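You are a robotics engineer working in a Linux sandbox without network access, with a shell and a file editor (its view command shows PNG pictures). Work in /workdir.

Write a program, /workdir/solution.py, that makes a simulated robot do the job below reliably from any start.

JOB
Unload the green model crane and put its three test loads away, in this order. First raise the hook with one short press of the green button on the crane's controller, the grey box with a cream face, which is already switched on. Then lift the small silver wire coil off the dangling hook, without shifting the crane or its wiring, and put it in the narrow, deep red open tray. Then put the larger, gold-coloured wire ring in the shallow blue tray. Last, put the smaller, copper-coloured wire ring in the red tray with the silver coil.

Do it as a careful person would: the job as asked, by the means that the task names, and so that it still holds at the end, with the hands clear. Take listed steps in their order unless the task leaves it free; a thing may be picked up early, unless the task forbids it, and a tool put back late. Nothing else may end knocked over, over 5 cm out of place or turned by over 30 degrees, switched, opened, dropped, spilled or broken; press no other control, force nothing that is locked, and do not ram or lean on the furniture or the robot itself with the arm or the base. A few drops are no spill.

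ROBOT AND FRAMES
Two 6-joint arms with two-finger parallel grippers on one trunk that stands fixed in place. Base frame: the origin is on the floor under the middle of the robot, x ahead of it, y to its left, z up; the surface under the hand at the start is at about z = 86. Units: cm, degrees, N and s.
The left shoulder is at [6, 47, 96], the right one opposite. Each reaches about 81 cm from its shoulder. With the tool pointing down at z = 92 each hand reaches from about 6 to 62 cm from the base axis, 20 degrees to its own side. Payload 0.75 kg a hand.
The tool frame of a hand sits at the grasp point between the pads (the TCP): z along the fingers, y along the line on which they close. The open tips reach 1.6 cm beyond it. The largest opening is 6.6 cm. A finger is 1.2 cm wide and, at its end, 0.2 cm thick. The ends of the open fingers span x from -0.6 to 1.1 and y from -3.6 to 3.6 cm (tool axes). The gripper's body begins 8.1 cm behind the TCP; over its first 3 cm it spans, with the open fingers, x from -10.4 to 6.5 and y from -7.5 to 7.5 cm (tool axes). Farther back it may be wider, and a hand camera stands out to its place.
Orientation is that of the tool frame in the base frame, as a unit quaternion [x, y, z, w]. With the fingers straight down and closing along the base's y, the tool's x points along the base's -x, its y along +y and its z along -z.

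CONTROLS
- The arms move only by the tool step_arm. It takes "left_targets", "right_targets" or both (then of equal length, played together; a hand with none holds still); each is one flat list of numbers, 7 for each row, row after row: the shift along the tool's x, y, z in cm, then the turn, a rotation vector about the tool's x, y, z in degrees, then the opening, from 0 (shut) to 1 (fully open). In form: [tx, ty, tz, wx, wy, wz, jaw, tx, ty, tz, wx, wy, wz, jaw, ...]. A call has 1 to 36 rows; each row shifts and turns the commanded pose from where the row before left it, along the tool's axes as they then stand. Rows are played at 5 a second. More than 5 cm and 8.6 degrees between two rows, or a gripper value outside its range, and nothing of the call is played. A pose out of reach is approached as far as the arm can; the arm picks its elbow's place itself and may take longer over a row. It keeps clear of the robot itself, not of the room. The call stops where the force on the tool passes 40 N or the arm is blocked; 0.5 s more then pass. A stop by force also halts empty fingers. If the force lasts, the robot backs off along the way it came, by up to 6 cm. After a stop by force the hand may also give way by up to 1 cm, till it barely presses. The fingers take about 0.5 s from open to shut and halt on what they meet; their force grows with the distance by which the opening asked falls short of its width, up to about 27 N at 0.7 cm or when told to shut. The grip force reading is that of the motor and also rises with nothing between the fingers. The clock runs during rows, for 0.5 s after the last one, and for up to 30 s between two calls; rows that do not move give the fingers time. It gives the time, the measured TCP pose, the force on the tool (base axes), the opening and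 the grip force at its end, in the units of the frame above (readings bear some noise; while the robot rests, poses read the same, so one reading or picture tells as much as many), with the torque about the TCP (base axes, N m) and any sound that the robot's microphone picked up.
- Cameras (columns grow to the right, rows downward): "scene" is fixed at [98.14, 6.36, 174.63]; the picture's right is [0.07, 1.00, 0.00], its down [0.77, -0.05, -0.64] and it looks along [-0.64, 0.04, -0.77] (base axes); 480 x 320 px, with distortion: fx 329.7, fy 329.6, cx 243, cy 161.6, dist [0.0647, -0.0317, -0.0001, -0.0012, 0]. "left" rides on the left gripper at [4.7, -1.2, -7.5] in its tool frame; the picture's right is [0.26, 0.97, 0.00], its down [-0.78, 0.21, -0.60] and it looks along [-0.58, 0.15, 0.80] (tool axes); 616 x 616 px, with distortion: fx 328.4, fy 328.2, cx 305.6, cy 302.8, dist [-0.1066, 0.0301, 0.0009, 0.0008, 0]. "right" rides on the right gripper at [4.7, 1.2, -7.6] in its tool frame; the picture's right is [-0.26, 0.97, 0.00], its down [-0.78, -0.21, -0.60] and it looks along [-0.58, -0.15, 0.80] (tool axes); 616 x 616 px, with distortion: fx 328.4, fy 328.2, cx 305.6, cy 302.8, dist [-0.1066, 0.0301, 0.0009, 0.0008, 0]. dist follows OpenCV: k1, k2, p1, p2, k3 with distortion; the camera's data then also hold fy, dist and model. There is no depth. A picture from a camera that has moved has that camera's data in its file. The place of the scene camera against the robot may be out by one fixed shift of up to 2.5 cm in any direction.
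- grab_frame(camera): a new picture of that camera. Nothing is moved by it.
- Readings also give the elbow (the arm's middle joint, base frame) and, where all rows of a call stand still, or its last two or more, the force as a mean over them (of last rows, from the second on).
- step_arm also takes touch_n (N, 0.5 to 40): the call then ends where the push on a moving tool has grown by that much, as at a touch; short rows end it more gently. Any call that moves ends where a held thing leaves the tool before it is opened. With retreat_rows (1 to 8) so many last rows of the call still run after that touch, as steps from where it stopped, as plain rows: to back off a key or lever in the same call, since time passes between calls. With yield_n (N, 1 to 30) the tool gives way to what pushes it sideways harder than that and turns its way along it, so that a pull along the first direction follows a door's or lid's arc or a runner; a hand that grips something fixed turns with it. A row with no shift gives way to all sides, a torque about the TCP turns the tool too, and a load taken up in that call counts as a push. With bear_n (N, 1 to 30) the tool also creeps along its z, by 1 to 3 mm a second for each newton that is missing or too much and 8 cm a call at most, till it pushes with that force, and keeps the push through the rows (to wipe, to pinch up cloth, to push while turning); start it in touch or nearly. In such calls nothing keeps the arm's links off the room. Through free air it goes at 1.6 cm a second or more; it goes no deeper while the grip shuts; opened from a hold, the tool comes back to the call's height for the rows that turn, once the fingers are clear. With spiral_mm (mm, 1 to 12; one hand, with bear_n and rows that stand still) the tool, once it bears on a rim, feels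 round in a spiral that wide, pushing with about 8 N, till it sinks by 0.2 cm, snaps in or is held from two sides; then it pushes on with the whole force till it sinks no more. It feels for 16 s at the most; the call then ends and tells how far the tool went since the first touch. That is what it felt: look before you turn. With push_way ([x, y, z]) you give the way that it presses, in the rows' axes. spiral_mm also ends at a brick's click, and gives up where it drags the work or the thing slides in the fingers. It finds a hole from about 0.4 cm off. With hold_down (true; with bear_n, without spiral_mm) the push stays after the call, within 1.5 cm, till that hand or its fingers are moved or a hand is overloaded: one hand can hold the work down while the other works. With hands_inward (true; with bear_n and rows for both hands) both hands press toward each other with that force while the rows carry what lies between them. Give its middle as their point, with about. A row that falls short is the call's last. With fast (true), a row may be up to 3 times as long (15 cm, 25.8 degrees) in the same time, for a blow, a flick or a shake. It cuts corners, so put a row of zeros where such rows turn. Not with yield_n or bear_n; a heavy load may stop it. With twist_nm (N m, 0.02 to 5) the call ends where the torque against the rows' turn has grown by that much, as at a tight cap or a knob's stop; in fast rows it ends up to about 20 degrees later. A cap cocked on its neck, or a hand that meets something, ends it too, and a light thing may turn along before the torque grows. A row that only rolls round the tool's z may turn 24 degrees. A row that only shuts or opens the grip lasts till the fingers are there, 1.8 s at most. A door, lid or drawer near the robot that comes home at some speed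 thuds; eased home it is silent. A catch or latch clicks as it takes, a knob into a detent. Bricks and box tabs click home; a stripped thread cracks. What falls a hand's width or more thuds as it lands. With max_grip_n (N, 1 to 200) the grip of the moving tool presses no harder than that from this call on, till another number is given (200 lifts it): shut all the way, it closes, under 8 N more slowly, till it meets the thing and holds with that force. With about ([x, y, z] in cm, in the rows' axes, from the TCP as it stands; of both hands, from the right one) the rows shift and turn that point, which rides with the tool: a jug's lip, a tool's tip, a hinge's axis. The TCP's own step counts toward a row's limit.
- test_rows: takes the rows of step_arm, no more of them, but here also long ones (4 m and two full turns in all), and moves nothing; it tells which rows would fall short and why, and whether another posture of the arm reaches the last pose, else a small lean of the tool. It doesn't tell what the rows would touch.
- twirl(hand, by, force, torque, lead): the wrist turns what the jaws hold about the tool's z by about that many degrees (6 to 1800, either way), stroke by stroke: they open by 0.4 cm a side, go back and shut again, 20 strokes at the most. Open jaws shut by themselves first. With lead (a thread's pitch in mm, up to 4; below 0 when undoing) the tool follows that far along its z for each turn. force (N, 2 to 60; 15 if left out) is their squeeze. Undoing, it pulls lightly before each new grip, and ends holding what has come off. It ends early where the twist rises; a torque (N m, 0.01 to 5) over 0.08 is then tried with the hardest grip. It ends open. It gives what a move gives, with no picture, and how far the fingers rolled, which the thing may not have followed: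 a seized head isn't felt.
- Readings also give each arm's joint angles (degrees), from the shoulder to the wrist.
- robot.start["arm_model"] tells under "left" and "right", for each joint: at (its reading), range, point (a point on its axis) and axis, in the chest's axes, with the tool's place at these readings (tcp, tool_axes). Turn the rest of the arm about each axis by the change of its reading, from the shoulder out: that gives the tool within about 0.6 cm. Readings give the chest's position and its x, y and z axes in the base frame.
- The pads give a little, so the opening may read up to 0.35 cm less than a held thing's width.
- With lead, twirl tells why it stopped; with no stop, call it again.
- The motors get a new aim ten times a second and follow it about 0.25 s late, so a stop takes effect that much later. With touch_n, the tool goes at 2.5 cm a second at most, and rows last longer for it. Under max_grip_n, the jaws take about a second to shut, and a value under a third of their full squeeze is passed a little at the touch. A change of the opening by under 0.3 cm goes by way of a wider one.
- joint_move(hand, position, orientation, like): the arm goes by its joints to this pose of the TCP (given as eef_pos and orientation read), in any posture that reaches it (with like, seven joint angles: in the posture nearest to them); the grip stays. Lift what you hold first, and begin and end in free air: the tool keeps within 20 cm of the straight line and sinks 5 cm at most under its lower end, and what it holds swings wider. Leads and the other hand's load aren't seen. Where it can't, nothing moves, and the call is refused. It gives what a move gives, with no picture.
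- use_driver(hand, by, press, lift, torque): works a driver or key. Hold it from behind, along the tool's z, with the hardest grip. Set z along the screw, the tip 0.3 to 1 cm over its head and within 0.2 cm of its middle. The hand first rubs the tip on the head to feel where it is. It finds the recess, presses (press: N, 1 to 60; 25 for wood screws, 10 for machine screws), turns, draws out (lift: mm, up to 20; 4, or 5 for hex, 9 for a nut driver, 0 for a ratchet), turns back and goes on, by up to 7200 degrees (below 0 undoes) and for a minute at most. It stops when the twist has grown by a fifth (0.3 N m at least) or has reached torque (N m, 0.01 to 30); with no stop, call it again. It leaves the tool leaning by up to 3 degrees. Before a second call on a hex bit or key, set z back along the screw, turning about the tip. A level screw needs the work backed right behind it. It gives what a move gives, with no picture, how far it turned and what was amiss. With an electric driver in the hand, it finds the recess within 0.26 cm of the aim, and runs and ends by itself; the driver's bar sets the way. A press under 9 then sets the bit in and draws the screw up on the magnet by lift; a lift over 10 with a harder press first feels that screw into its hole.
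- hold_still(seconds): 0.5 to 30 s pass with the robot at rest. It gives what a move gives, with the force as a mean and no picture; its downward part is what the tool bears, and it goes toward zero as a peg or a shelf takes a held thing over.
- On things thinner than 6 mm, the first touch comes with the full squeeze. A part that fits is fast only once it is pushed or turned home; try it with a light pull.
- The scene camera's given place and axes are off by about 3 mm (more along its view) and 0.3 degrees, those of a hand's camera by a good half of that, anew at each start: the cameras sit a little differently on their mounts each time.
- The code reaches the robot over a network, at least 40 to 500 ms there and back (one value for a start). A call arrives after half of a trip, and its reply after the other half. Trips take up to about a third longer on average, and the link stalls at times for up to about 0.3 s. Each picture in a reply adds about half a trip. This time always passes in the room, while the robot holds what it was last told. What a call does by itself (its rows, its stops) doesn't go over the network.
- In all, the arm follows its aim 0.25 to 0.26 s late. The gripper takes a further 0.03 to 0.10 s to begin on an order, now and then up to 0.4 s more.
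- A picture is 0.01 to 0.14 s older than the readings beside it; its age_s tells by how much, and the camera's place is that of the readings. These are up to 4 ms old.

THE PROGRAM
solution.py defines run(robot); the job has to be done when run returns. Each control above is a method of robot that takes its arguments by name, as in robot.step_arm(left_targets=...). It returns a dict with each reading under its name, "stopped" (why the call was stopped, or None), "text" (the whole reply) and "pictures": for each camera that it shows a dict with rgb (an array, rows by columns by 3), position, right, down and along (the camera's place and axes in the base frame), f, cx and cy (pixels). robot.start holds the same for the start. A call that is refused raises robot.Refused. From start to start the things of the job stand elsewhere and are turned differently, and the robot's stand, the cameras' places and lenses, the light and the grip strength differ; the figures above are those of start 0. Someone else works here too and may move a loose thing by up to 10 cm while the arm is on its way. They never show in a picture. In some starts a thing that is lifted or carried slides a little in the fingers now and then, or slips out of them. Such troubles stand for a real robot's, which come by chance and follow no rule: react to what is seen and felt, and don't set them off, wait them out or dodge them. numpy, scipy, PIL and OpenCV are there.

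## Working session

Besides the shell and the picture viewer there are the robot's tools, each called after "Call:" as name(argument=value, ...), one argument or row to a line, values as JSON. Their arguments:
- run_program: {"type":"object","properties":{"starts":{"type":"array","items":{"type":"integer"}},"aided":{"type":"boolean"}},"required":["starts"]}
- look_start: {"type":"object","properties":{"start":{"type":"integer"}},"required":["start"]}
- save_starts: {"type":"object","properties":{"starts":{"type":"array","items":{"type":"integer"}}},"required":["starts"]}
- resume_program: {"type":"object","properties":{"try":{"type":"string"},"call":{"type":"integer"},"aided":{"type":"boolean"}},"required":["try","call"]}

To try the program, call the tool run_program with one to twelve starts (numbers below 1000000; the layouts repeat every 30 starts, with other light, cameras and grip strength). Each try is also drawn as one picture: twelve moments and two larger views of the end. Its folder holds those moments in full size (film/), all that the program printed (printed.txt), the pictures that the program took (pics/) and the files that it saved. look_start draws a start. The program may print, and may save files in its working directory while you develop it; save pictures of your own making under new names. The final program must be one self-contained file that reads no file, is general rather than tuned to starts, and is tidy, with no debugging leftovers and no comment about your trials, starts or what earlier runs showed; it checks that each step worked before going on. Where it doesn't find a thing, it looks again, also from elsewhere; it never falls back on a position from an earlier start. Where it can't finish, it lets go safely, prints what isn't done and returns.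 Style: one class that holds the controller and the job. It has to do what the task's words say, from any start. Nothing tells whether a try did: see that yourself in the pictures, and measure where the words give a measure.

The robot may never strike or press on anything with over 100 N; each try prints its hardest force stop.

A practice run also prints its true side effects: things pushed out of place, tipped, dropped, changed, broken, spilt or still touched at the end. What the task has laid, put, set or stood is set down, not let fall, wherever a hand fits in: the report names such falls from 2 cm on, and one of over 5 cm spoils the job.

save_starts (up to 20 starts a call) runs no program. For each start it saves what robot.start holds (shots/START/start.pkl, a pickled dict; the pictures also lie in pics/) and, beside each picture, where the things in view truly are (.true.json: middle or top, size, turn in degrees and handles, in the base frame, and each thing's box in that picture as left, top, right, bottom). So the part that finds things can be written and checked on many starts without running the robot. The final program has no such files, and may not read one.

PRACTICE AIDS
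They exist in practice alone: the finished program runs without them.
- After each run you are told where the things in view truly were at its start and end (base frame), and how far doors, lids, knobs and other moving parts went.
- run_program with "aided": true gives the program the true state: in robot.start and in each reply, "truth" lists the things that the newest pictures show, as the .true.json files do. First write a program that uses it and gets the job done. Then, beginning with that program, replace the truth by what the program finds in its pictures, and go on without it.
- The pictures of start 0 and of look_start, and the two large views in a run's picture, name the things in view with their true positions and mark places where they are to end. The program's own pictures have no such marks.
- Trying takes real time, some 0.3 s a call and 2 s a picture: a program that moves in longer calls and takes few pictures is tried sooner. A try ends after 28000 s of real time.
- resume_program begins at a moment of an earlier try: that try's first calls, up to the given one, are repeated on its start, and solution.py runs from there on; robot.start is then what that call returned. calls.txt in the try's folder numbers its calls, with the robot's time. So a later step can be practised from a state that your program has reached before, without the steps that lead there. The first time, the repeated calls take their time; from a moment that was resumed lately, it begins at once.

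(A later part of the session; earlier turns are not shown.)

View /workdir/tmp/all0.png

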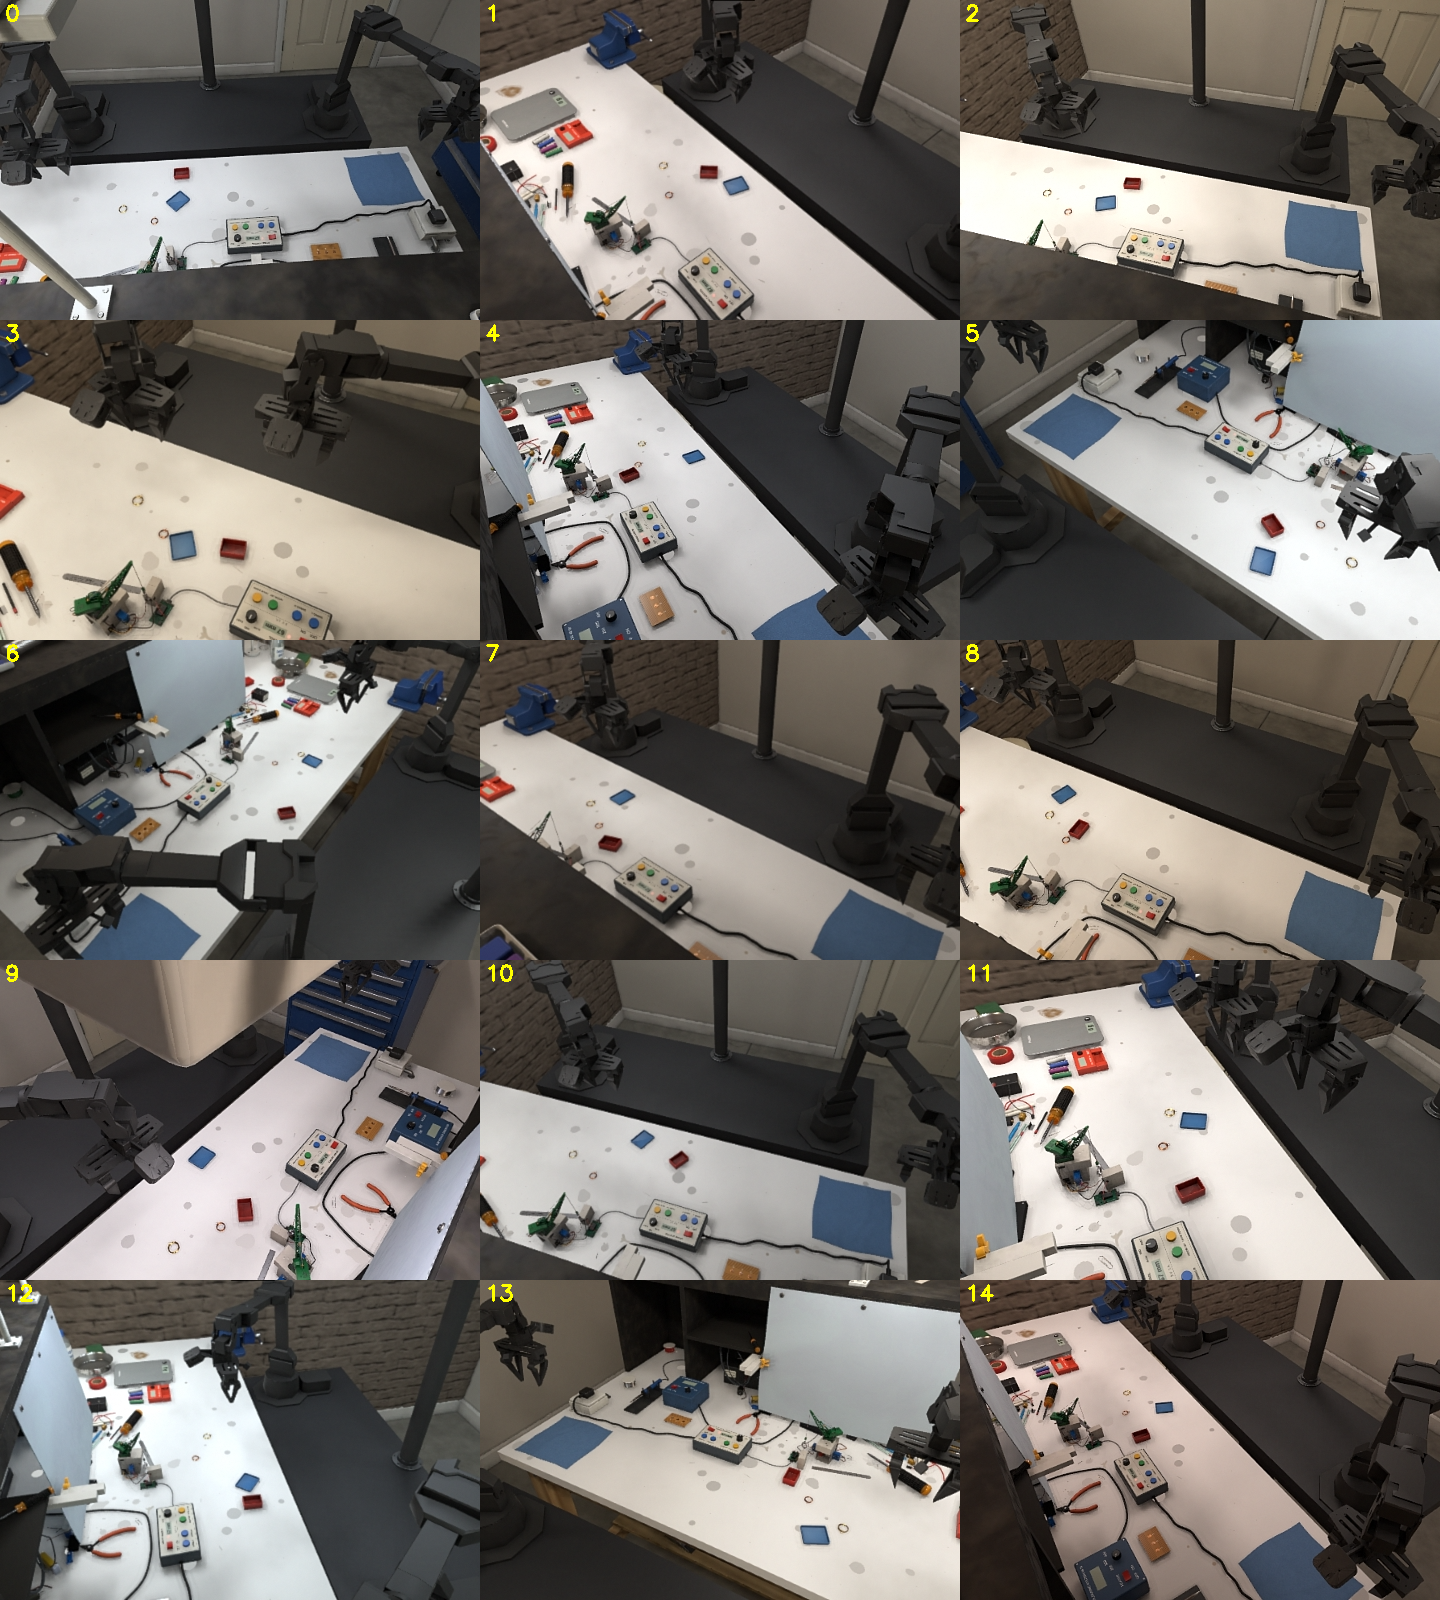

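```bash
cd /workdir; cat > tmp/c.py <<'E'
import pickle, json, numpy as np, cv2
D={}
for i in range(30):
    d={}
    for c in ('scene','left','right'):
        for t in json.load(open(f'shots/{i}/pics/000_{c}.true.json'))['things']:
            d[t['name']]=t
    b=d['hook up button']['centre']
    if b[:2]==[54.2,15.0]:
        for k,t in d.items():
            t.pop('box',None); D.setdefault(k,t)
for k,t in D.items(): print(t)
E
python3 tmp/c.py
```

```text
{'name': 'hook up button', 'centre': [54.2, 15.0, 90.3], 'handles': [[54.2, 15.0, 90.6]], 'moves': 'slides', 'axis': [0.0, 0.0, -1.0], 'now': -0.0, 'shut_open': [0.0, 0.3]}
{'name': 'solder coil', 'centre': [62.3, -5.5, 91.7], 'size': [2.0, 0.3, 2.5], 'yaw': -118.0, 'tilt': 0, 'foot_top_z': [90.4, 93.0]}
{'name': 'small red tray', 'centre': [35.0, -11.0, 87.0], 'size': [3.4, 5.0, 2.0], 'yaw': -133.0, 'tilt': 0, 'foot_top_z': [86.0, 88.0]}
{'name': 'brass wire coil', 'centre': [42.7, -22.0, 86.2], 'size': [2.6, 0.3, 3.1], 'yaw': -90.0, 'tilt': 90, 'foot_top_z': [86.0, 86.3]}
{'name': 'blue load tray', 'centre': [32.1, -2.8, 86.4], 'size': [6.0, 5.0, 0.8], 'yaw': 163.0, 'tilt': 0, 'foot_top_z': [86.0, 86.8]}
{'name': 'copper wire coil', 'centre': [47.7, -12.0, 86.2], 'size': [2.2, 0.3, 2.7], 'yaw': -90.0, 'tilt': 90, 'foot_top_z': [86.0, 86.3]}
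{'name': 'blue shop towel', 'centre': [37.3, 61.3, 86.1], 'corners': [[47.3, 52.0, 86.1], [46.5, 71.7, 86.2], [26.6, 71.0, 86.2], [27.4, 51.2, 86.1]], 'top_z': 86.2}
{'name': 'crane controller plug', 'centre': [55.3, 69.0, 90.3], 'size': [3.6, 4.0, 4.3], 'yaw': -90.0, 'tilt': 0, 'foot_top_z': [88.1, 92.4]}
{'name': 'crane controller cord', 'centre': [51.7, 50.1, 87.0], 'corners': [[55.8, 24.9, 87.2], [52.3, 69.0, 91.4], [49.1, 69.4, 88.1], [55.8, 24.9, 87.2]], 'top_z': 92.0}
{'name': 'hoist line', 'centre': [62.3, -5.5, 96.3], 'moves': 'slides', 'axis': [0.0, 0.0, -1.0], 'now': 0.0, 'shut_open': [-4.4, 6.9]}
{'name': 'soldering iron rest', 'centre': [67.1, 54.0, 88.3], 'size': [5.6, 17.8, 4.7], 'yaw': -90.0, 'tilt': 0, 'foot_top_z': [86.0, 90.7]}
{'name': 'crane hook', 'centre': [62.3, -5.5, 93.7], 'moves': 'turns', 'axis': [0.47, 0.88, 0.0], 'pivot': [62.3, -5.5, 94.3], 'now': -0.0, 'shut_open': [-100.0, 100.0]}
{'name': 'connector box', 'centre': [60.2, -5.9, 88.0], 'size': [2.0, 4.0, 4.0], 'yaw': -85.0, 'tilt': 0, 'foot_top_z': [86.0, 90.0]}
{'name': 'soldering iron', 'centre': [67.6, 54.0, 89.7], 'size': [17.7, 1.9, 1.9], 'yaw': 180.0, 'tilt': 0, 'foot_top_z': [88.8, 90.7]}
{'name': 'control cable', 'centre': [56.7, 2.3, 86.3], 'corners': [[60.1, -3.0, 86.3], [55.8, 9.4, 87.0], [55.8, 9.4, 87.0], [57.9, -2.6, 86.2]], 'top_z': 87.0}
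{'name': 'solder reel', 'centre': [73.0, 66.0, 87.4], 'size': [5.2, 5.2, 2.8], 'yaw': -90.0, 'tilt': 0, 'foot_top_z': [86.0, 88.8]}
{'name': 'steel rule', 'centre': [62.3, -16.7, 86.0], 'size': [15.8, 1.3, 0.1], 'yaw': -77.0, 'tilt': 0, 'foot_top_z': [86.0, 86.1]}
{'name': 'crane boom', 'centre': [67.0, -10.4, 95.2], 'handles': [[63.6, -6.8, 186.3]], 'moves': 'turns', 'axis': [0.0, 0.0, 1.0], 'pivot': [67.6, -11.0, 93.6], 'now': -0.0, 'shut_open': [0.0, 360.0]}
{'name': 'model crane', 'centre': [66.4, -12.0, 89.8], 'size': [12.5, 7.0, 7.6], 'yaw': -90.0, 'tilt': 0, 'foot_top_z': [86.0, 93.6]}
{'name': 'slewing gear', 'centre': [66.2, -10.1, 88.1], 'moves': 'turns', 'axis': [-0.12, -0.99, 0.0], 'pivot': [66.2, -10.0, 88.1], 'now': -0.0, 'shut_open': [0.0, 360.0]}
{'name': 'big flat screwdriver', 'centre': [68.0, -29.8, 87.5], 'size': [18.6, 3.1, 3.1], 'yaw': 63.0, 'tilt': 0, 'foot_top_z': [86.0, 89.1]}
{'name': 'soldering station switch', 'centre': [70.9, 44.0, 92.5], 'handles': [[70.9, 44.0, 92.8]], 'moves': 'turns', 'axis': [1.0, 0.0, 0.0], 'pivot': [70.9, 43.9, 92.2], 'now': -12.0, 'shut_open': [-12.0, 12.0]}
{'name': 'hook down button', 'centre': [54.2, 12.0, 90.3], 'handles': [[54.2, 12.0, 90.6]], 'moves': 'slides', 'axis': [0.0, 0.0, -1.0], 'now': -0.0, 'shut_open': [0.0, 0.3]}
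{'name': 'swing right button', 'centre': [54.2, 19.4, 90.3], 'handles': [[54.2, 19.4, 90.6]], 'moves': 'slides', 'axis': [0.0, 0.0, -1.0], 'now': -0.0, 'shut_open': [0.0, 0.3]}
{'name': 'speed dial', 'centre': [57.7, 12.5, 90.7], 'handles': [[57.7, 12.5, 91.1]], 'moves': 'turns', 'axis': [0.0, 0.0, -1.0], 'pivot': [57.7, 12.5, 90.0], 'now': -0.0, 'shut_open': [-60.0, 60.0]}
{'name': 'swing left button', 'centre': [54.2, 22.4, 90.3], 'handles': [[54.2, 22.4, 90.6]], 'moves': 'slides', 'axis': [0.0, 0.0, -1.0], 'now': -0.0, 'shut_open': [0.0, 0.3]}
{'name': 'crane controller', 'centre': [55.8, 17.2, 88.0], 'size': [16.2, 9.4, 4.0], 'yaw': -90.0, 'tilt': 0, 'foot_top_z': [86.0, 90.0]}
{'name': 'cell tester', 'centre': [56.5, -49.5, 87.1], 'size': [9.0, 8.0, 2.2], 'yaw': -90.0, 'tilt': 0, 'foot_top_z': [86.0, 88.2]}
{'name': 'practice circuit board', 'centre': [61.8, 37.0, 86.5], 'size': [8.0, 5.0, 1.0], 'yaw': -90.0, 'tilt': 0, 'foot_top_z': [86.0, 87.0]}
{'name': 'driver board', 'centre': [62.2, -3.1, 87.0], 'size': [2.7, 4.8, 1.9], 'yaw': -90.0, 'tilt': 0, 'foot_top_z': [86.0, 87.9]}
```

Call:
look_start(
  start=11,
)

```text
time_s: 0.0
left_eef_pos: [28.08, 7.44, 109.71]
left_orientation: [0.001, 1.0, 0.005, -0.003]
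left_force: [-0.8, -0.6, -0.4]
left_wrist_torque: [0.0, -0.06, 0.04]
left_gripper_width: 6.61
left_grip_force: 0.0
left_joint angles: [60.8, 21.7, 0.0, 52.7, 0.1, 106.2, 60.7]
left_elbow: [13.95, 32.6, 121.61]
right_eef_pos: [31.7, -15.77, 106.65]
right_orientation: [0.0, 1.0, -0.004, -0.003]
right_force: [0.0, -0.2, -0.9]
right_wrist_torque: [-0.01, 0.04, 0.03]
right_gripper_width: 6.59
right_grip_force: 0.0
right_joint angles: [50.6, 9.3, 0.0, 76.9, 0.0, 94.4, 50.5]
right_elbow: [12.67, -38.76, 124.61]
chest position: [0.01, -0.01, 95.99]
chest axes: [[1.0, -0.0002, 0.0], [0.0002, 1.0, 0.0], [0.0, 0.0, 1.0]]
pictures: runs/003_start11/pics/000_scene.png, runs/003_start11/pics/000_right.png, runs/003_start11/pics/000_left.png
```

View /workdir/shots/11/pics/000_right.png

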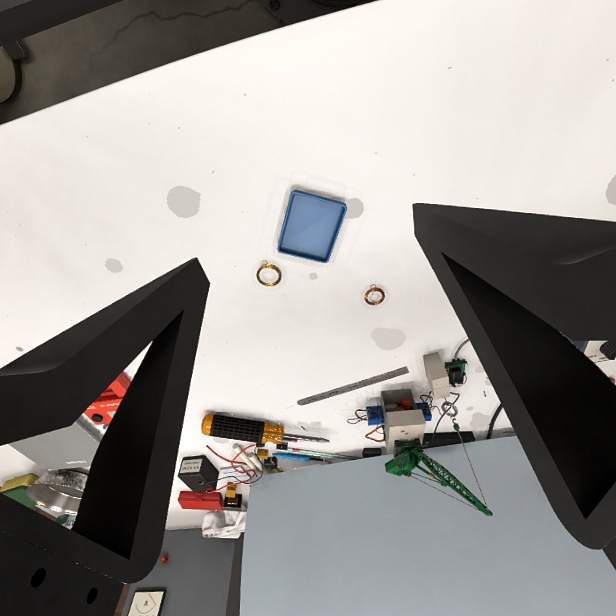

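```bash
cd /workdir; python3 -c "
import cv2
im=cv2.imread('shots/11/pics/000_scene.png')
cv2.imwrite('tmp/v.png',cv2.resize(im[140:300,60:280],None,fx=5,fy=5,interpolation=cv2.INTER_CUBIC))"
```

```text
(no output)
```

View /workdir/tmp/v.png

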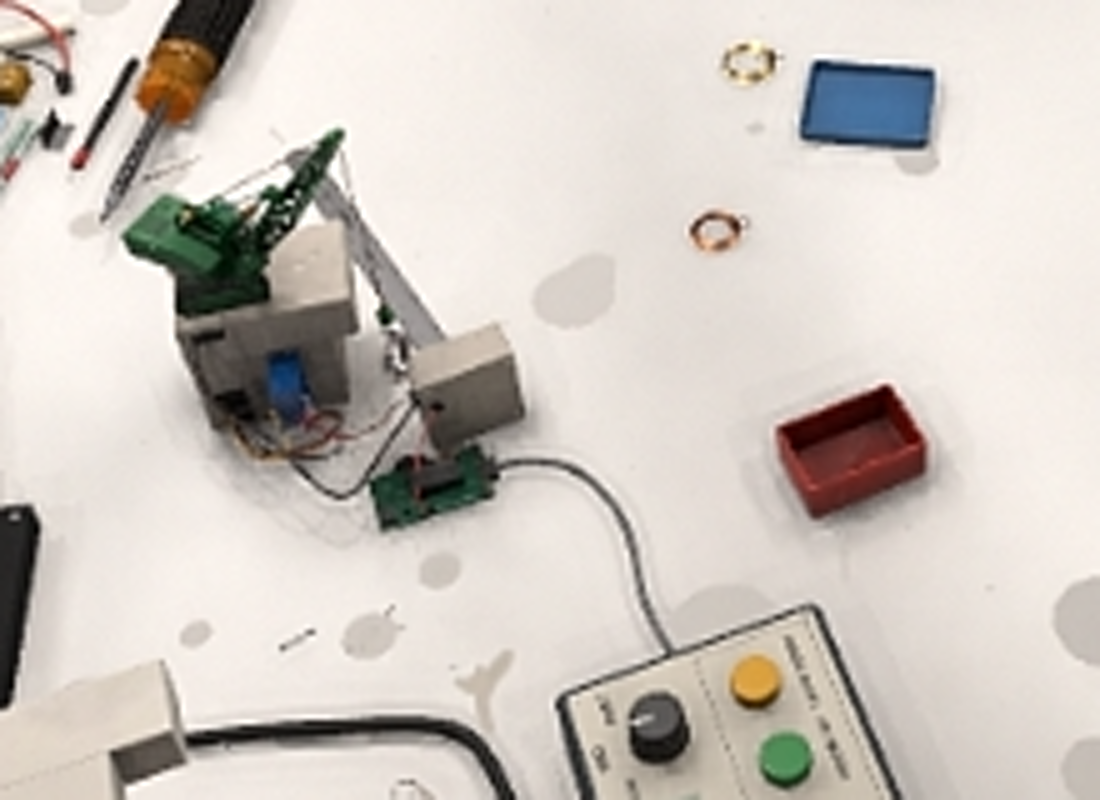

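```bash
cd /workdir; mkdir -p dev; cat > dev/exlib.py <<'E'
import numpy as np, pickle, cv2
from scipy.spatial.transform import Rotation as Rot

def frame(az, pitch, roll=0.0):
    """az: heading deg, pitch: deg below horizontal (90 = straight down)."""
    a, p = np.radians(az), np.radians(pitch)
    z = np.array([np.cos(a)*np.cos(p), np.sin(a)*np.cos(p), -np.sin(p)])
    y = np.array([-np.sin(a), np.cos(a), 0.0])
    R = np.stack([np.cross(y, z), y, z], 1)
    return R @ Rot.from_rotvec([0, 0, np.radians(roll)]).as_matrix()

class Ex:
    def __init__(s, robot):
        s.r = robot; s.last = robot.start; s.log = []
        s.cmd = {h: s.pose(h) for h in ('left', 'right')}
        s.jaw = {'left': 1.0, 'right': 1.0}
    def pose(s, h):
        return np.array(s.last[h+'_eef_pos'], float), Rot.from_quat(s.last[h+'_orientation']).as_matrix()
    def rows(s, h, p, R, jaw, v, w):
        p0, R0 = s.cmd[h]
        rv = Rot.from_matrix(R0.T @ R).as_rotvec()
        n = int(max(1, np.ceil(np.linalg.norm(p-p0)/v), np.ceil(np.degrees(np.linalg.norm(rv))/w)))
        out = []
        for i in range(n):
            Ri = R0 @ Rot.from_rotvec(rv*i/n).as_matrix()
            out.append(list(Ri.T @ (p-p0)/n) + list(np.degrees(rv)/n) + [jaw])
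        return out
    def go(s, h, p, R=None, jaw=None, v=3.0, w=7.0, still=1, **kw):
        p = np.array(p, float)
        R = s.cmd[h][1] if R is None else R
        jaw = s.jaw[h] if jaw is None else jaw
        rows = s.rows(h, p, R, jaw, v, w) + [[0]*6+[jaw]]*still
        for i in range(0, len(rows), 36):
            s.last = s.r.step_arm(**{h+'_targets': [float(x) for r in rows[i:i+36] for x in r]}, **kw)
        s.cmd[h] = (p, R); s.jaw[h] = jaw
        q, Q = s.pose(h)
        print('go', h, p.round(2), 'err', (q-p).round(2), np.degrees(Rot.from_matrix(Q @ R.T).as_rotvec()).round(2), 'F', s.last[h+'_force'], 'w', s.last[h+'_gripper_width'], 't', s.last['time_s'], s.last['stopped'], list(s.last['pictures']))
        return s.last
    def snap(s, cam, tag=''):
        r = s.r.grab_frame(camera=cam)
        s.log.append(dict(tag=tag, cam=cam, reply=r, last={k: v for k, v in s.last.items() if k != 'pictures'}, cmd=dict(s.cmd)))
        return r
    def save(s):
        pickle.dump(s.log, open('log.pkl', 'wb'))
E
cat > dev/ex1.py <<'E'
def run(robot):
    e = Ex(robot)
    h = 'right'
    for i in range(2):
        r = e.go(h, e.cmd[h][0])
    print(r['text'])
    r = e.snap('right', 'start'); print(r['text'], r.keys())
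    e.go(h, [35, -10, 106], frame(0, 90)); e.snap(h, 'a')
    e.go(h, e.cmd[h][0]); e.go(h, e.cmd[h][0])
    e.go(h, [42, 5, 104], frame(20, 90)); e.snap(h, 'b')
    C = np.array([62.3, -5.5, 92.5])
    for az, pit, d in [(0, 45, 10), (-28, 40, 7), (-28, 35, 3), (-28,35,7), (15, 35, 7), (15, 35, 3), (15,35,7),(62, 35, 7), (62, 35, 3), (62,35,8)]:
        R = frame(az, pit)
        e.go(h, C - d*R[:, 2], R, still=3); e.snap(h, f'{az} {pit} {d}')
    e.snap('scene')
    e.save()
E
cat dev/exlib.py dev/ex1.py > solution.py
```

```text
(no output)
```

Call:
run_program(
  starts=[1],
  aided=true,
)

```text
start 1: the program ran to its end; ended at 29 s after 30 calls; force stops 0; side effects: none; picture: runs/004_start1/film.png
truly, at the start (base frame, cm): hook up button middle [54.2, 15.0, 90.3], slid to -0.0 (shut 0.0, open 0.3); solder coil middle [62.3, -5.5, 91.7], turned -118.0 degrees; small red tray middle [35.0, -11.0, 87.0], turned -133.0 degrees; brass wire coil middle [42.7, -22.0, 86.2], turned -90.0 degrees; blue load tray middle [32.1, -2.8, 86.4], turned 163.0 degrees; copper wire coil middle [47.7, -12.0, 86.2], turned -90.0 degrees; blue shop towel middle [37.3, 61.3, 86.1]; crane controller plug middle [55.3, 69.0, 90.3], turned -90.0 degrees; crane controller cord middle [51.7, 50.1, 87.0]; hoist line middle [62.3, -5.5, 96.3], slid to 0.0 (shut -4.4, open 6.9); soldering iron rest middle [67.1, 54.0, 88.3], turned -90.0 degrees; crane hook middle [62.3, -5.5, 93.7], turned to -0.0 degrees (shut -100.0, open 100.0); connector box middle [60.2, -5.9, 88.0], turned -85.0 degrees; soldering iron middle [67.6, 54.0, 89.7], turned 180.0 degrees; control cable middle [56.7, 2.3, 86.3]; solder reel middle [73.0, 66.0, 87.4], turned -90.0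 degrees
truly, at the end (base frame, cm): hook up button middle [54.2, 15.0, 90.3], slid to -0.0 (shut 0.0, open 0.3); solder coil middle [62.3, -5.5, 91.7], turned -118.0 degrees; small red tray middle [35.0, -11.0, 87.0], turned -133.0 degrees; brass wire coil middle [42.7, -22.0, 86.2], turned -90.0 degrees; blue load tray middle [32.1, -2.8, 86.4], turned 163.0 degrees; copper wire coil middle [47.7, -12.0, 86.2], turned -90.0 degrees; steel rule middle [62.3, -16.7, 86.0], turned -77.0 degrees; blue shop towel middle [37.3, 61.3, 86.1]; big flat screwdriver middle [68.0, -29.8, 87.5], turned 63.0 degrees; crane boom middle [67.0, -10.4, 95.2], turned to -0.0 degrees (shut 0.0, open 360.0); model crane middle [66.4, -12.0, 89.8], turned -90.0 degrees; winch drum middle [66.0, -11.6, 88.0], turned to 0.0 degrees (shut -587.0, open 928.0); connector box middle [60.2, -5.9, 88.0], turned -85.0 degrees; slewing gear middle [66.2, -10.0, 88.1], turned to -0.0 degrees (shut 0.0, open 360.0); dark red supply wire middle [64.9, -5.6, 88.7]; crane controller plug middle [55.3, 69.0, 90.3], turned -90.0 degrees
truly, parts that move: hook up button slides from 0 (shut) to 3 (open) mm: -0 at the start, -0 to -0 on the way, -0 at the end; hoist line slides from -44 (shut) to 69 (open) mm: 0 at the start, 0 to 0 on the way, 0 at the end; crane hook turns from -100 (shut) to 100 (open) degrees: -0 at the start, -0 to -0 on the way, -0 at the end; crane boom turns from 0 (shut) to 360 (open) degrees: -0 at the start, -0 to -0 on the way, -0 at the end; hook down button slides from 0 (shut) to 3 (open) mm: -0 at the start, -0 to -0 on the way, -0 at the end; hoist line slides from -15 (shut) to 24 (open) mm: 0 at the start, 0 to 0 on the way, 0 at the end; slewing gear turns from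 0 (shut) to 360 (open) degrees: -0 at the start, -0 to -0 on the way, -0 at the end; hoist line knot turns from 0 (shut) to 360 (open) degrees: -0 at the start, -0 to -0 on the way, -0 at the end
2.2, 0.1, 1.3]
left_mean force: [2.34, 1.09, 2.3]
left_wrist_torque: [-0.08, 0.21, 0.03]
left_gripper_width: 6.59
left_grip_force: 0.1
left_joint angles: [-34.9, 2.4, 0.0, 88.8, -0.1, 91.1, -34.9]
left_elbow: [11.87, 50.93, 125.87]
right_eef_pos: [26.08, -12.76, 108.87]
right_orientation: [-0.001, 1.0, -0.005, -0.001]
right_force: [0.5, -1.4, -0.3]
right_mean force: [-0.24, -1.13, -0.46]
right_wrist_torque: [0.18, 0.0, 0.01]
right_gripper_width: 6.61
right_grip_force: 0.1
right_joint angles: [59.7, 8.2, 0.0, 74.2, -0.2, 98.2, 59.6]
right_elbow: [10.95, -38.1, 124.79]
right joints allow a turn about the tool's z of: [110.0, -230.0]
chest position: [-0.02, 0.01, 96.01]
chest axes: [[1.0, 0.0, 0.0], [0.0, 1.0, 0.0], [0.0, 0.0, 1.0]]
taken dict_keys(['stopped', 'text', 'taken', 'truth', 'pictures'])
go right [ 35. -10. 106.] err [-0.07 -0.01  0.17] [ 0.46 -0.23  0.11] F [-13.8, -17.2, -11.0] w 6.61 t 4.0 None []
go right [ 35. -10. 106.] err [-0.05  0.    0.19] [ 0.46 -0.23  0.11] F [-13.5, -15.1, -9.4] w 6.61 t 5.2 None []
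go right [ 35. -10. 106.] err [-0.03  0.01  0.2 ] [ 0.46 -0.23  0.  ] F [-13.1, -14.5, -9.3] w 6.61 t 6.3 None []
go right [ 42.   5. 104.] err [-4.11 -9.74  1.32] [ -0.02   0.11 -13.  ] F [-8.6, -11.9, -3.8] w 6.61 t 7.7 None []
go right [55.23 -5.5  99.57] err [-7.060e+00 -1.191e+01 -1.000e-02] [ -0.79   1.31 -12.5 ] F [10.0, 12.5, 0.2] w 6.61 t 10.8 None []
go right [57.57 -2.98 97.  ] err [ -6.67 -12.89   1.33] [  0.42   0.46 -12.54] F [-13.9, -19.0, -2.7] w 6.61 t 13.2 None []
go right [60.13 -4.35 94.22] err [ -7.1  -13.04   1.66] [  0.85   0.07 -12.6 ] F [2.0, 4.1, 6.0] w 6.61 t 15.0 None []
go right [57.24 -2.81 96.52] err [ -6.55 -12.73   0.24] [ -0.51   0.56 -12.56] F [-6.2, -9.6, -5.4] w 6.61 t 16.9 None []
go right [56.76 -6.98 96.52] err [ -7.58 -12.39   0.06] [ -0.5    1.2  -12.85] F [10.2, 13.6, -3.1] w 6.61 t 19.8 None []
go right [59.93 -6.14 94.22] err [ -7.71 -13.4    1.32] [  0.23   0.37 -12.79] F [-11.6, -8.3, 2.7] w 6.61 t 21.6 None []
go right [56.76 -6.98 96.52] err [ -7.28 -12.34  -0.09] [ -0.46   1.21 -12.7 ] F [12.9, 10.9, -5.6] w 6.61 t 23.4 None []
go right [ 59.61 -10.56  96.52] err [ -9.27 -11.02   0.07] [ -0.86   0.66 -34.69] F [12.7, 10.7, -4.4] w 6.61 t 25.3 None []
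go right [61.15 -7.67 94.22] err [ -8.25 -12.51   1.34] [  0.13   0.41 -34.05] F [-9.2, -6.0, 5.1] w 6.61 t 27.1 None []
go right [ 59.22 -11.29  97.09] err [ -9.51 -10.64   0.31] [ -0.35   0.91 -34.26] F [13.6, 7.5, -5.2] w 6.61 t 29.0 None []
```

```bash
cd /workdir; ls runs/004_start1 runs/004_start1/*/; cat runs/004_start1/calls.txt | head -40; head -60 runs/004_start1/printed.txt; python3 -c "
import pickle
L=pickle.load(open('runs/004_start1/log.pkl','rb'))
for l in L[1:4]: print(l['tag'], l['last']['text'][:1500]); print()
print(L[1]['reply']['text'], L[1]['reply']['taken'])
"
```

```text
runs/004_start1:
calls.txt
film
film.png
log.pkl
pics
printed.txt
solution.py

runs/004_start1/film/:
00_0s.png
01_5s.png
02_5s.png
03_11s.png
04_17s.png
05_17s.png
06_24s.png
07_24s.png
08_29s.png
09_29s.png
10_29s.png
11_29s.png

runs/004_start1/pics/:
000_left.json
000_left.png
000_right.json
000_right.png
000_scene.json
000_scene.png
003_right.json
003_right.png
005_right.json
005_right.png
010_right.json
010_right.png
013_right.json
013_right.png
015_right.json
015_right.png
017_right.json
017_right.png
020_right.json
020_right.png
022_right.json
022_right.png
024_right.json
024_right.png
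027_right.json
027_right.png
029_right.json
029_right.png
031_right.json
031_right.png
034_right.json
034_right.png
035_scene.json
035_scene.png
1 1.1 s step_arm
2 2.2 s step_arm
3 2.3 s grab_frame
4 4.0 s step_arm
5 4.1 s grab_frame
6 5.2 s step_arm
7 6.3 s step_arm
8 7.7 s step_arm
9 7.8 s grab_frame
10 10.8 s step_arm
11 10.9 s grab_frame
12 13.2 s step_arm
13 13.3 s grab_frame
14 15.0 s step_arm
15 15.2 s grab_frame
16 16.9 s step_arm
17 17.0 s grab_frame
18 19.8 s step_arm
19 19.9 s grab_frame
20 21.6 s step_arm
21 21.7 s grab_frame
22 23.4 s step_arm
23 23.6 s grab_frame
24 25.3 s step_arm
25 25.4 s grab_frame
26 27.1 s step_arm
27 27.3 s grab_frame
28 29.0 s step_arm
29 29.1 s grab_frame
30 29.4 s grab_frame
go right [ 26.06 -12.74 108.87] err [ 0.03 -0.02  0.  ] [-0.11 -0.11  0.  ] F [0.3, -1.3, -0.5] w 6.61 t 1.1 None []
go right [ 26.06 -12.74 108.87] err [ 0.02 -0.02  0.  ] [-0.11 -0.11  0.  ] F [0.5, -1.4, -0.3] w 6.61 t 2.2 None []
time_s: 2.2
left_eef_pos: [35.88, 67.82, 105.12]
left_orientation: [0.0, 1.0, -0.011, -0.017]
left_force: [2.2, 0.1, 1.3]
left_mean force: [2.34, 1.09, 2.3]
left_wrist_torque: [-0.08, 0.21, 0.03]
left_gripper_width: 6.59
left_grip_force: 0.1
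left_joint angles: [-34.9, 2.4, 0.0, 88.8, -0.1, 91.1, -34.9]
left_elbow: [11.87, 50.93, 125.87]
right_eef_pos: [26.08, -12.76, 108.87]
right_orientation: [-0.001, 1.0, -0.005, -0.001]
right_force: [0.5, -1.4, -0.3]
right_mean force: [-0.24, -1.13, -0.46]
right_wrist_torque: [0.18, 0.0, 0.01]
right_gripper_width: 6.61
right_grip_force: 0.1
right_joint angles: [59.7, 8.2, 0.0, 74.2, -0.2, 98.2, 59.6]
right_elbow: [10.95, -38.1, 124.79]
right joints allow a turn about the tool's z of: [110.0, -230.0]
chest position: [-0.02, 0.01, 96.01]
chest axes: [[1.0, 0.0, 0.0], [0.0, 1.0, 0.0], [0.0, 0.0, 1.0]]
taken dict_keys(['stopped', 'text', 'taken', 'truth', 'pictures'])
go right [ 35. -10. 106.] err [-0.07 -0.01  0.17] [ 0.46 -0.23  0.11] F [-13.8, -17.2, -11.0] w 6.61 t 4.0 None []
go right [ 35. -10. 106.] err [-0.05  0.    0.19] [ 0.46 -0.23  0.11] F [-13.5, -15.1, -9.4] w 6.61 t 5.2 None []
go right [ 35. -10. 106.] err [-0.03  0.01  0.2 ] [ 0.46 -0.23  0.  ] F [-13.1, -14.5, -9.3] w 6.61 t 6.3 None []
go right [ 42.   5. 104.] err [-4.11 -9.74  1.32] [ -0.02   0.11 -13.  ] F [-8.6, -11.9, -3.8] w 6.61 t 7.7 None []
go right [55.23 -5.5  99.57] err [-7.060e+00 -1.191e+01 -1.000e-02] [ -0.79   1.31 -12.5 ] F [10.0, 12.5, 0.2] w 6.61 t 10.8 None []
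go right [57.57 -2.98 97.  ] err [ -6.67 -12.89   1.33] [  0.42   0.46 -12.54] F [-13.9, -19.0, -2.7] w 6.61 t 13.2 None []
go right [60.13 -4.35 94.22] err [ -7.1  -13.04   1.66] [  0.85   0.07 -12.6 ] F [2.0, 4.1, 6.0] w 6.61 t 15.0 None []
go right [57.24 -2.81 96.52] err [ -6.55 -12.73   0.24] [ -0.51   0.56 -12.56] F [-6.2, -9.6, -5.4] w 6.61 t 16.9 None []
go right [56.76 -6.98 96.52] err [ -7.58 -12.39   0.06] [ -0.5    1.2  -12.85] F [10.2, 13.6, -3.1] w 6.61 t 19.8 None []
go right [59.93 -6.14 94.22] err [ -7.71 -13.4    1.32] [  0.23   0.37 -12.79] F [-11.6, -8.3, 2.7] w 6.61 t 21.6 None []
go right [56.76 -6.98 96.52] err [ -7.28 -12.34  -0.09] [ -0.46   1.21 -12.7 ] F [12.9, 10.9, -5.6] w 6.61 t 23.4 None []
go right [ 59.61 -10.56  96.52] err [ -9.27 -11.02   0.07] [ -0.86   0.66 -34.69] F [12.7, 10.7, -4.4] w 6.61 t 25.3 None []
go right [61.15 -7.67 94.22] err [ -8.25 -12.51   1.34] [  0.13   0.41 -34.05] F [-9.2, -6.0, 5.1] w 6.61 t 27.1 None []
go right [ 59.22 -11.29  97.09] err [ -9.51 -10.64   0.31] [ -0.35   0.91 -34.26] F [13.6, 7.5, -5.2] w 6.61 t 29.0 None []
a time_s: 4.0
left_eef_pos: [35.88, 67.83, 105.11]
left_orientation: [0.0, 1.0, -0.011, -0.017]
left_force: [2.4, 0.7, 1.6]
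left_wrist_torque: [-0.02, 0.22, 0.01]
left_gripper_width: 6.59
left_grip_force: 0.1
left_joint angles: [-34.9, 2.4, 0.0, 88.8, -0.1, 91.1, -34.9]
left_elbow: [11.87, 50.93, 125.87]
right_eef_pos: [34.93, -10.01, 106.17]
right_orientation: [-0.001, 1.0, 0.004, 0.002]
right_force: [-13.8, -17.2, -11.0]
right_wrist_torque: [0.39, -0.21, -0.02]
right_gripper_width: 6.61
right_grip_force: 0.0
right_joint angles: [51.9, 23.0, 0.0, 57.6, 0.1, 98.9, 51.8]
right_elbow: [16.5, -33.2, 121.32]
right joints allow a turn about the tool's z of: [120.0, -220.0]
chest position: [-0.02, 0.01, 96.01]
chest axes: [[1.0, 0.0, 0.0], [0.0, 1.0, 0.0], [0.0, 0.0, 1.0]]

b time_s: 7.7
left_eef_pos: [35.87, 67.84, 105.1]
left_orientation: [0.0, 1.0, -0.011, -0.017]
left_force: [1.1, 0.6, 0.7]
left_wrist_torque: [-0.02, 0.11, 0.01]
left_gripper_width: 6.59
left_grip_force: 0.1
left_joint angles: [-34.9, 2.4, 0.0, 88.8, 0.0, 91.1, -34.9]
left_elbow: [11.87, 50.93, 125.87]
right_eef_pos: [37.89, -4.74, 105.32]
right_orientation: [-0.061, 0.998, 0.0, -0.001]
right_force: [-8.6, -11.9, -3.8]
right_wrist_torque: [0.29, -0.24, -0.04]
right_gripper_width: 6.61
right_grip_force: 0.0
right_joint angles: [53.0, 47.4, 0.0, 16.1, 0.1, 116.6, 46.0]
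right_elbow: [21.7, -26.23, 111.91]
right hand out of reach, approached as far as the arm can: row 3 (row 3: the arm is stretched; short by 2.3 cm and 3.0 degrees)
right joints allow a turn about the tool's z of: [130.0, -220.0]
chest position: [-0.02, 0.01, 96.01]
chest axes: [[1.0, 0.0, 0.0], [0.0, 1.0, 0.0], [0.0, 0.0, 1.0]]

0 45 10 time_s: 10.8
left_eef_pos: [35.87, 67.83, 105.1]
left_orientation: [0.0, 1.0, -0.011, -0.017]
left_force: [1.2, 0.7, 1.6]
left_mean force: [1.26, 0.33, 1.13]
left_wrist_torque: [0.0, 0.13, 0.04]
left_gripper_width: 6.59
left_grip_force: 0.1
left_joint angles: [-34.9, 2.4, 0.0, 88.8, 0.0, 91.1, -34.9]
left_elbow: [11.87, 50.93, 125.87]
right_eef_pos: [48.17, -17.41, 99.56]
right_orientation: [0.098, 0.923, -0.048, 0.37]
right_force: [10.0, 12.5, 0.2]
right_mean force: [11.7, 15.01, -0.06]
right_wrist_torque: [0.02, 0.12, -0.12]
right_gripper_width: 6.61
right_grip_force: 0.0
right_joint angles: [48.8, 17.9, 0.0, 89.0, -45.7, 58.8, 80.6]
right_elbow: [15.68, -35.49, 122.85]
right joints allow a turn about the tool's z of: [90.0, -250.0]
chest position: [-0.02, 0.01, 96.01]
chest axes: [[1.0, 0.0, 0.0], [0.0, 1.0, 0.0], [0.0, 0.0, 1.0]]

taken 
```

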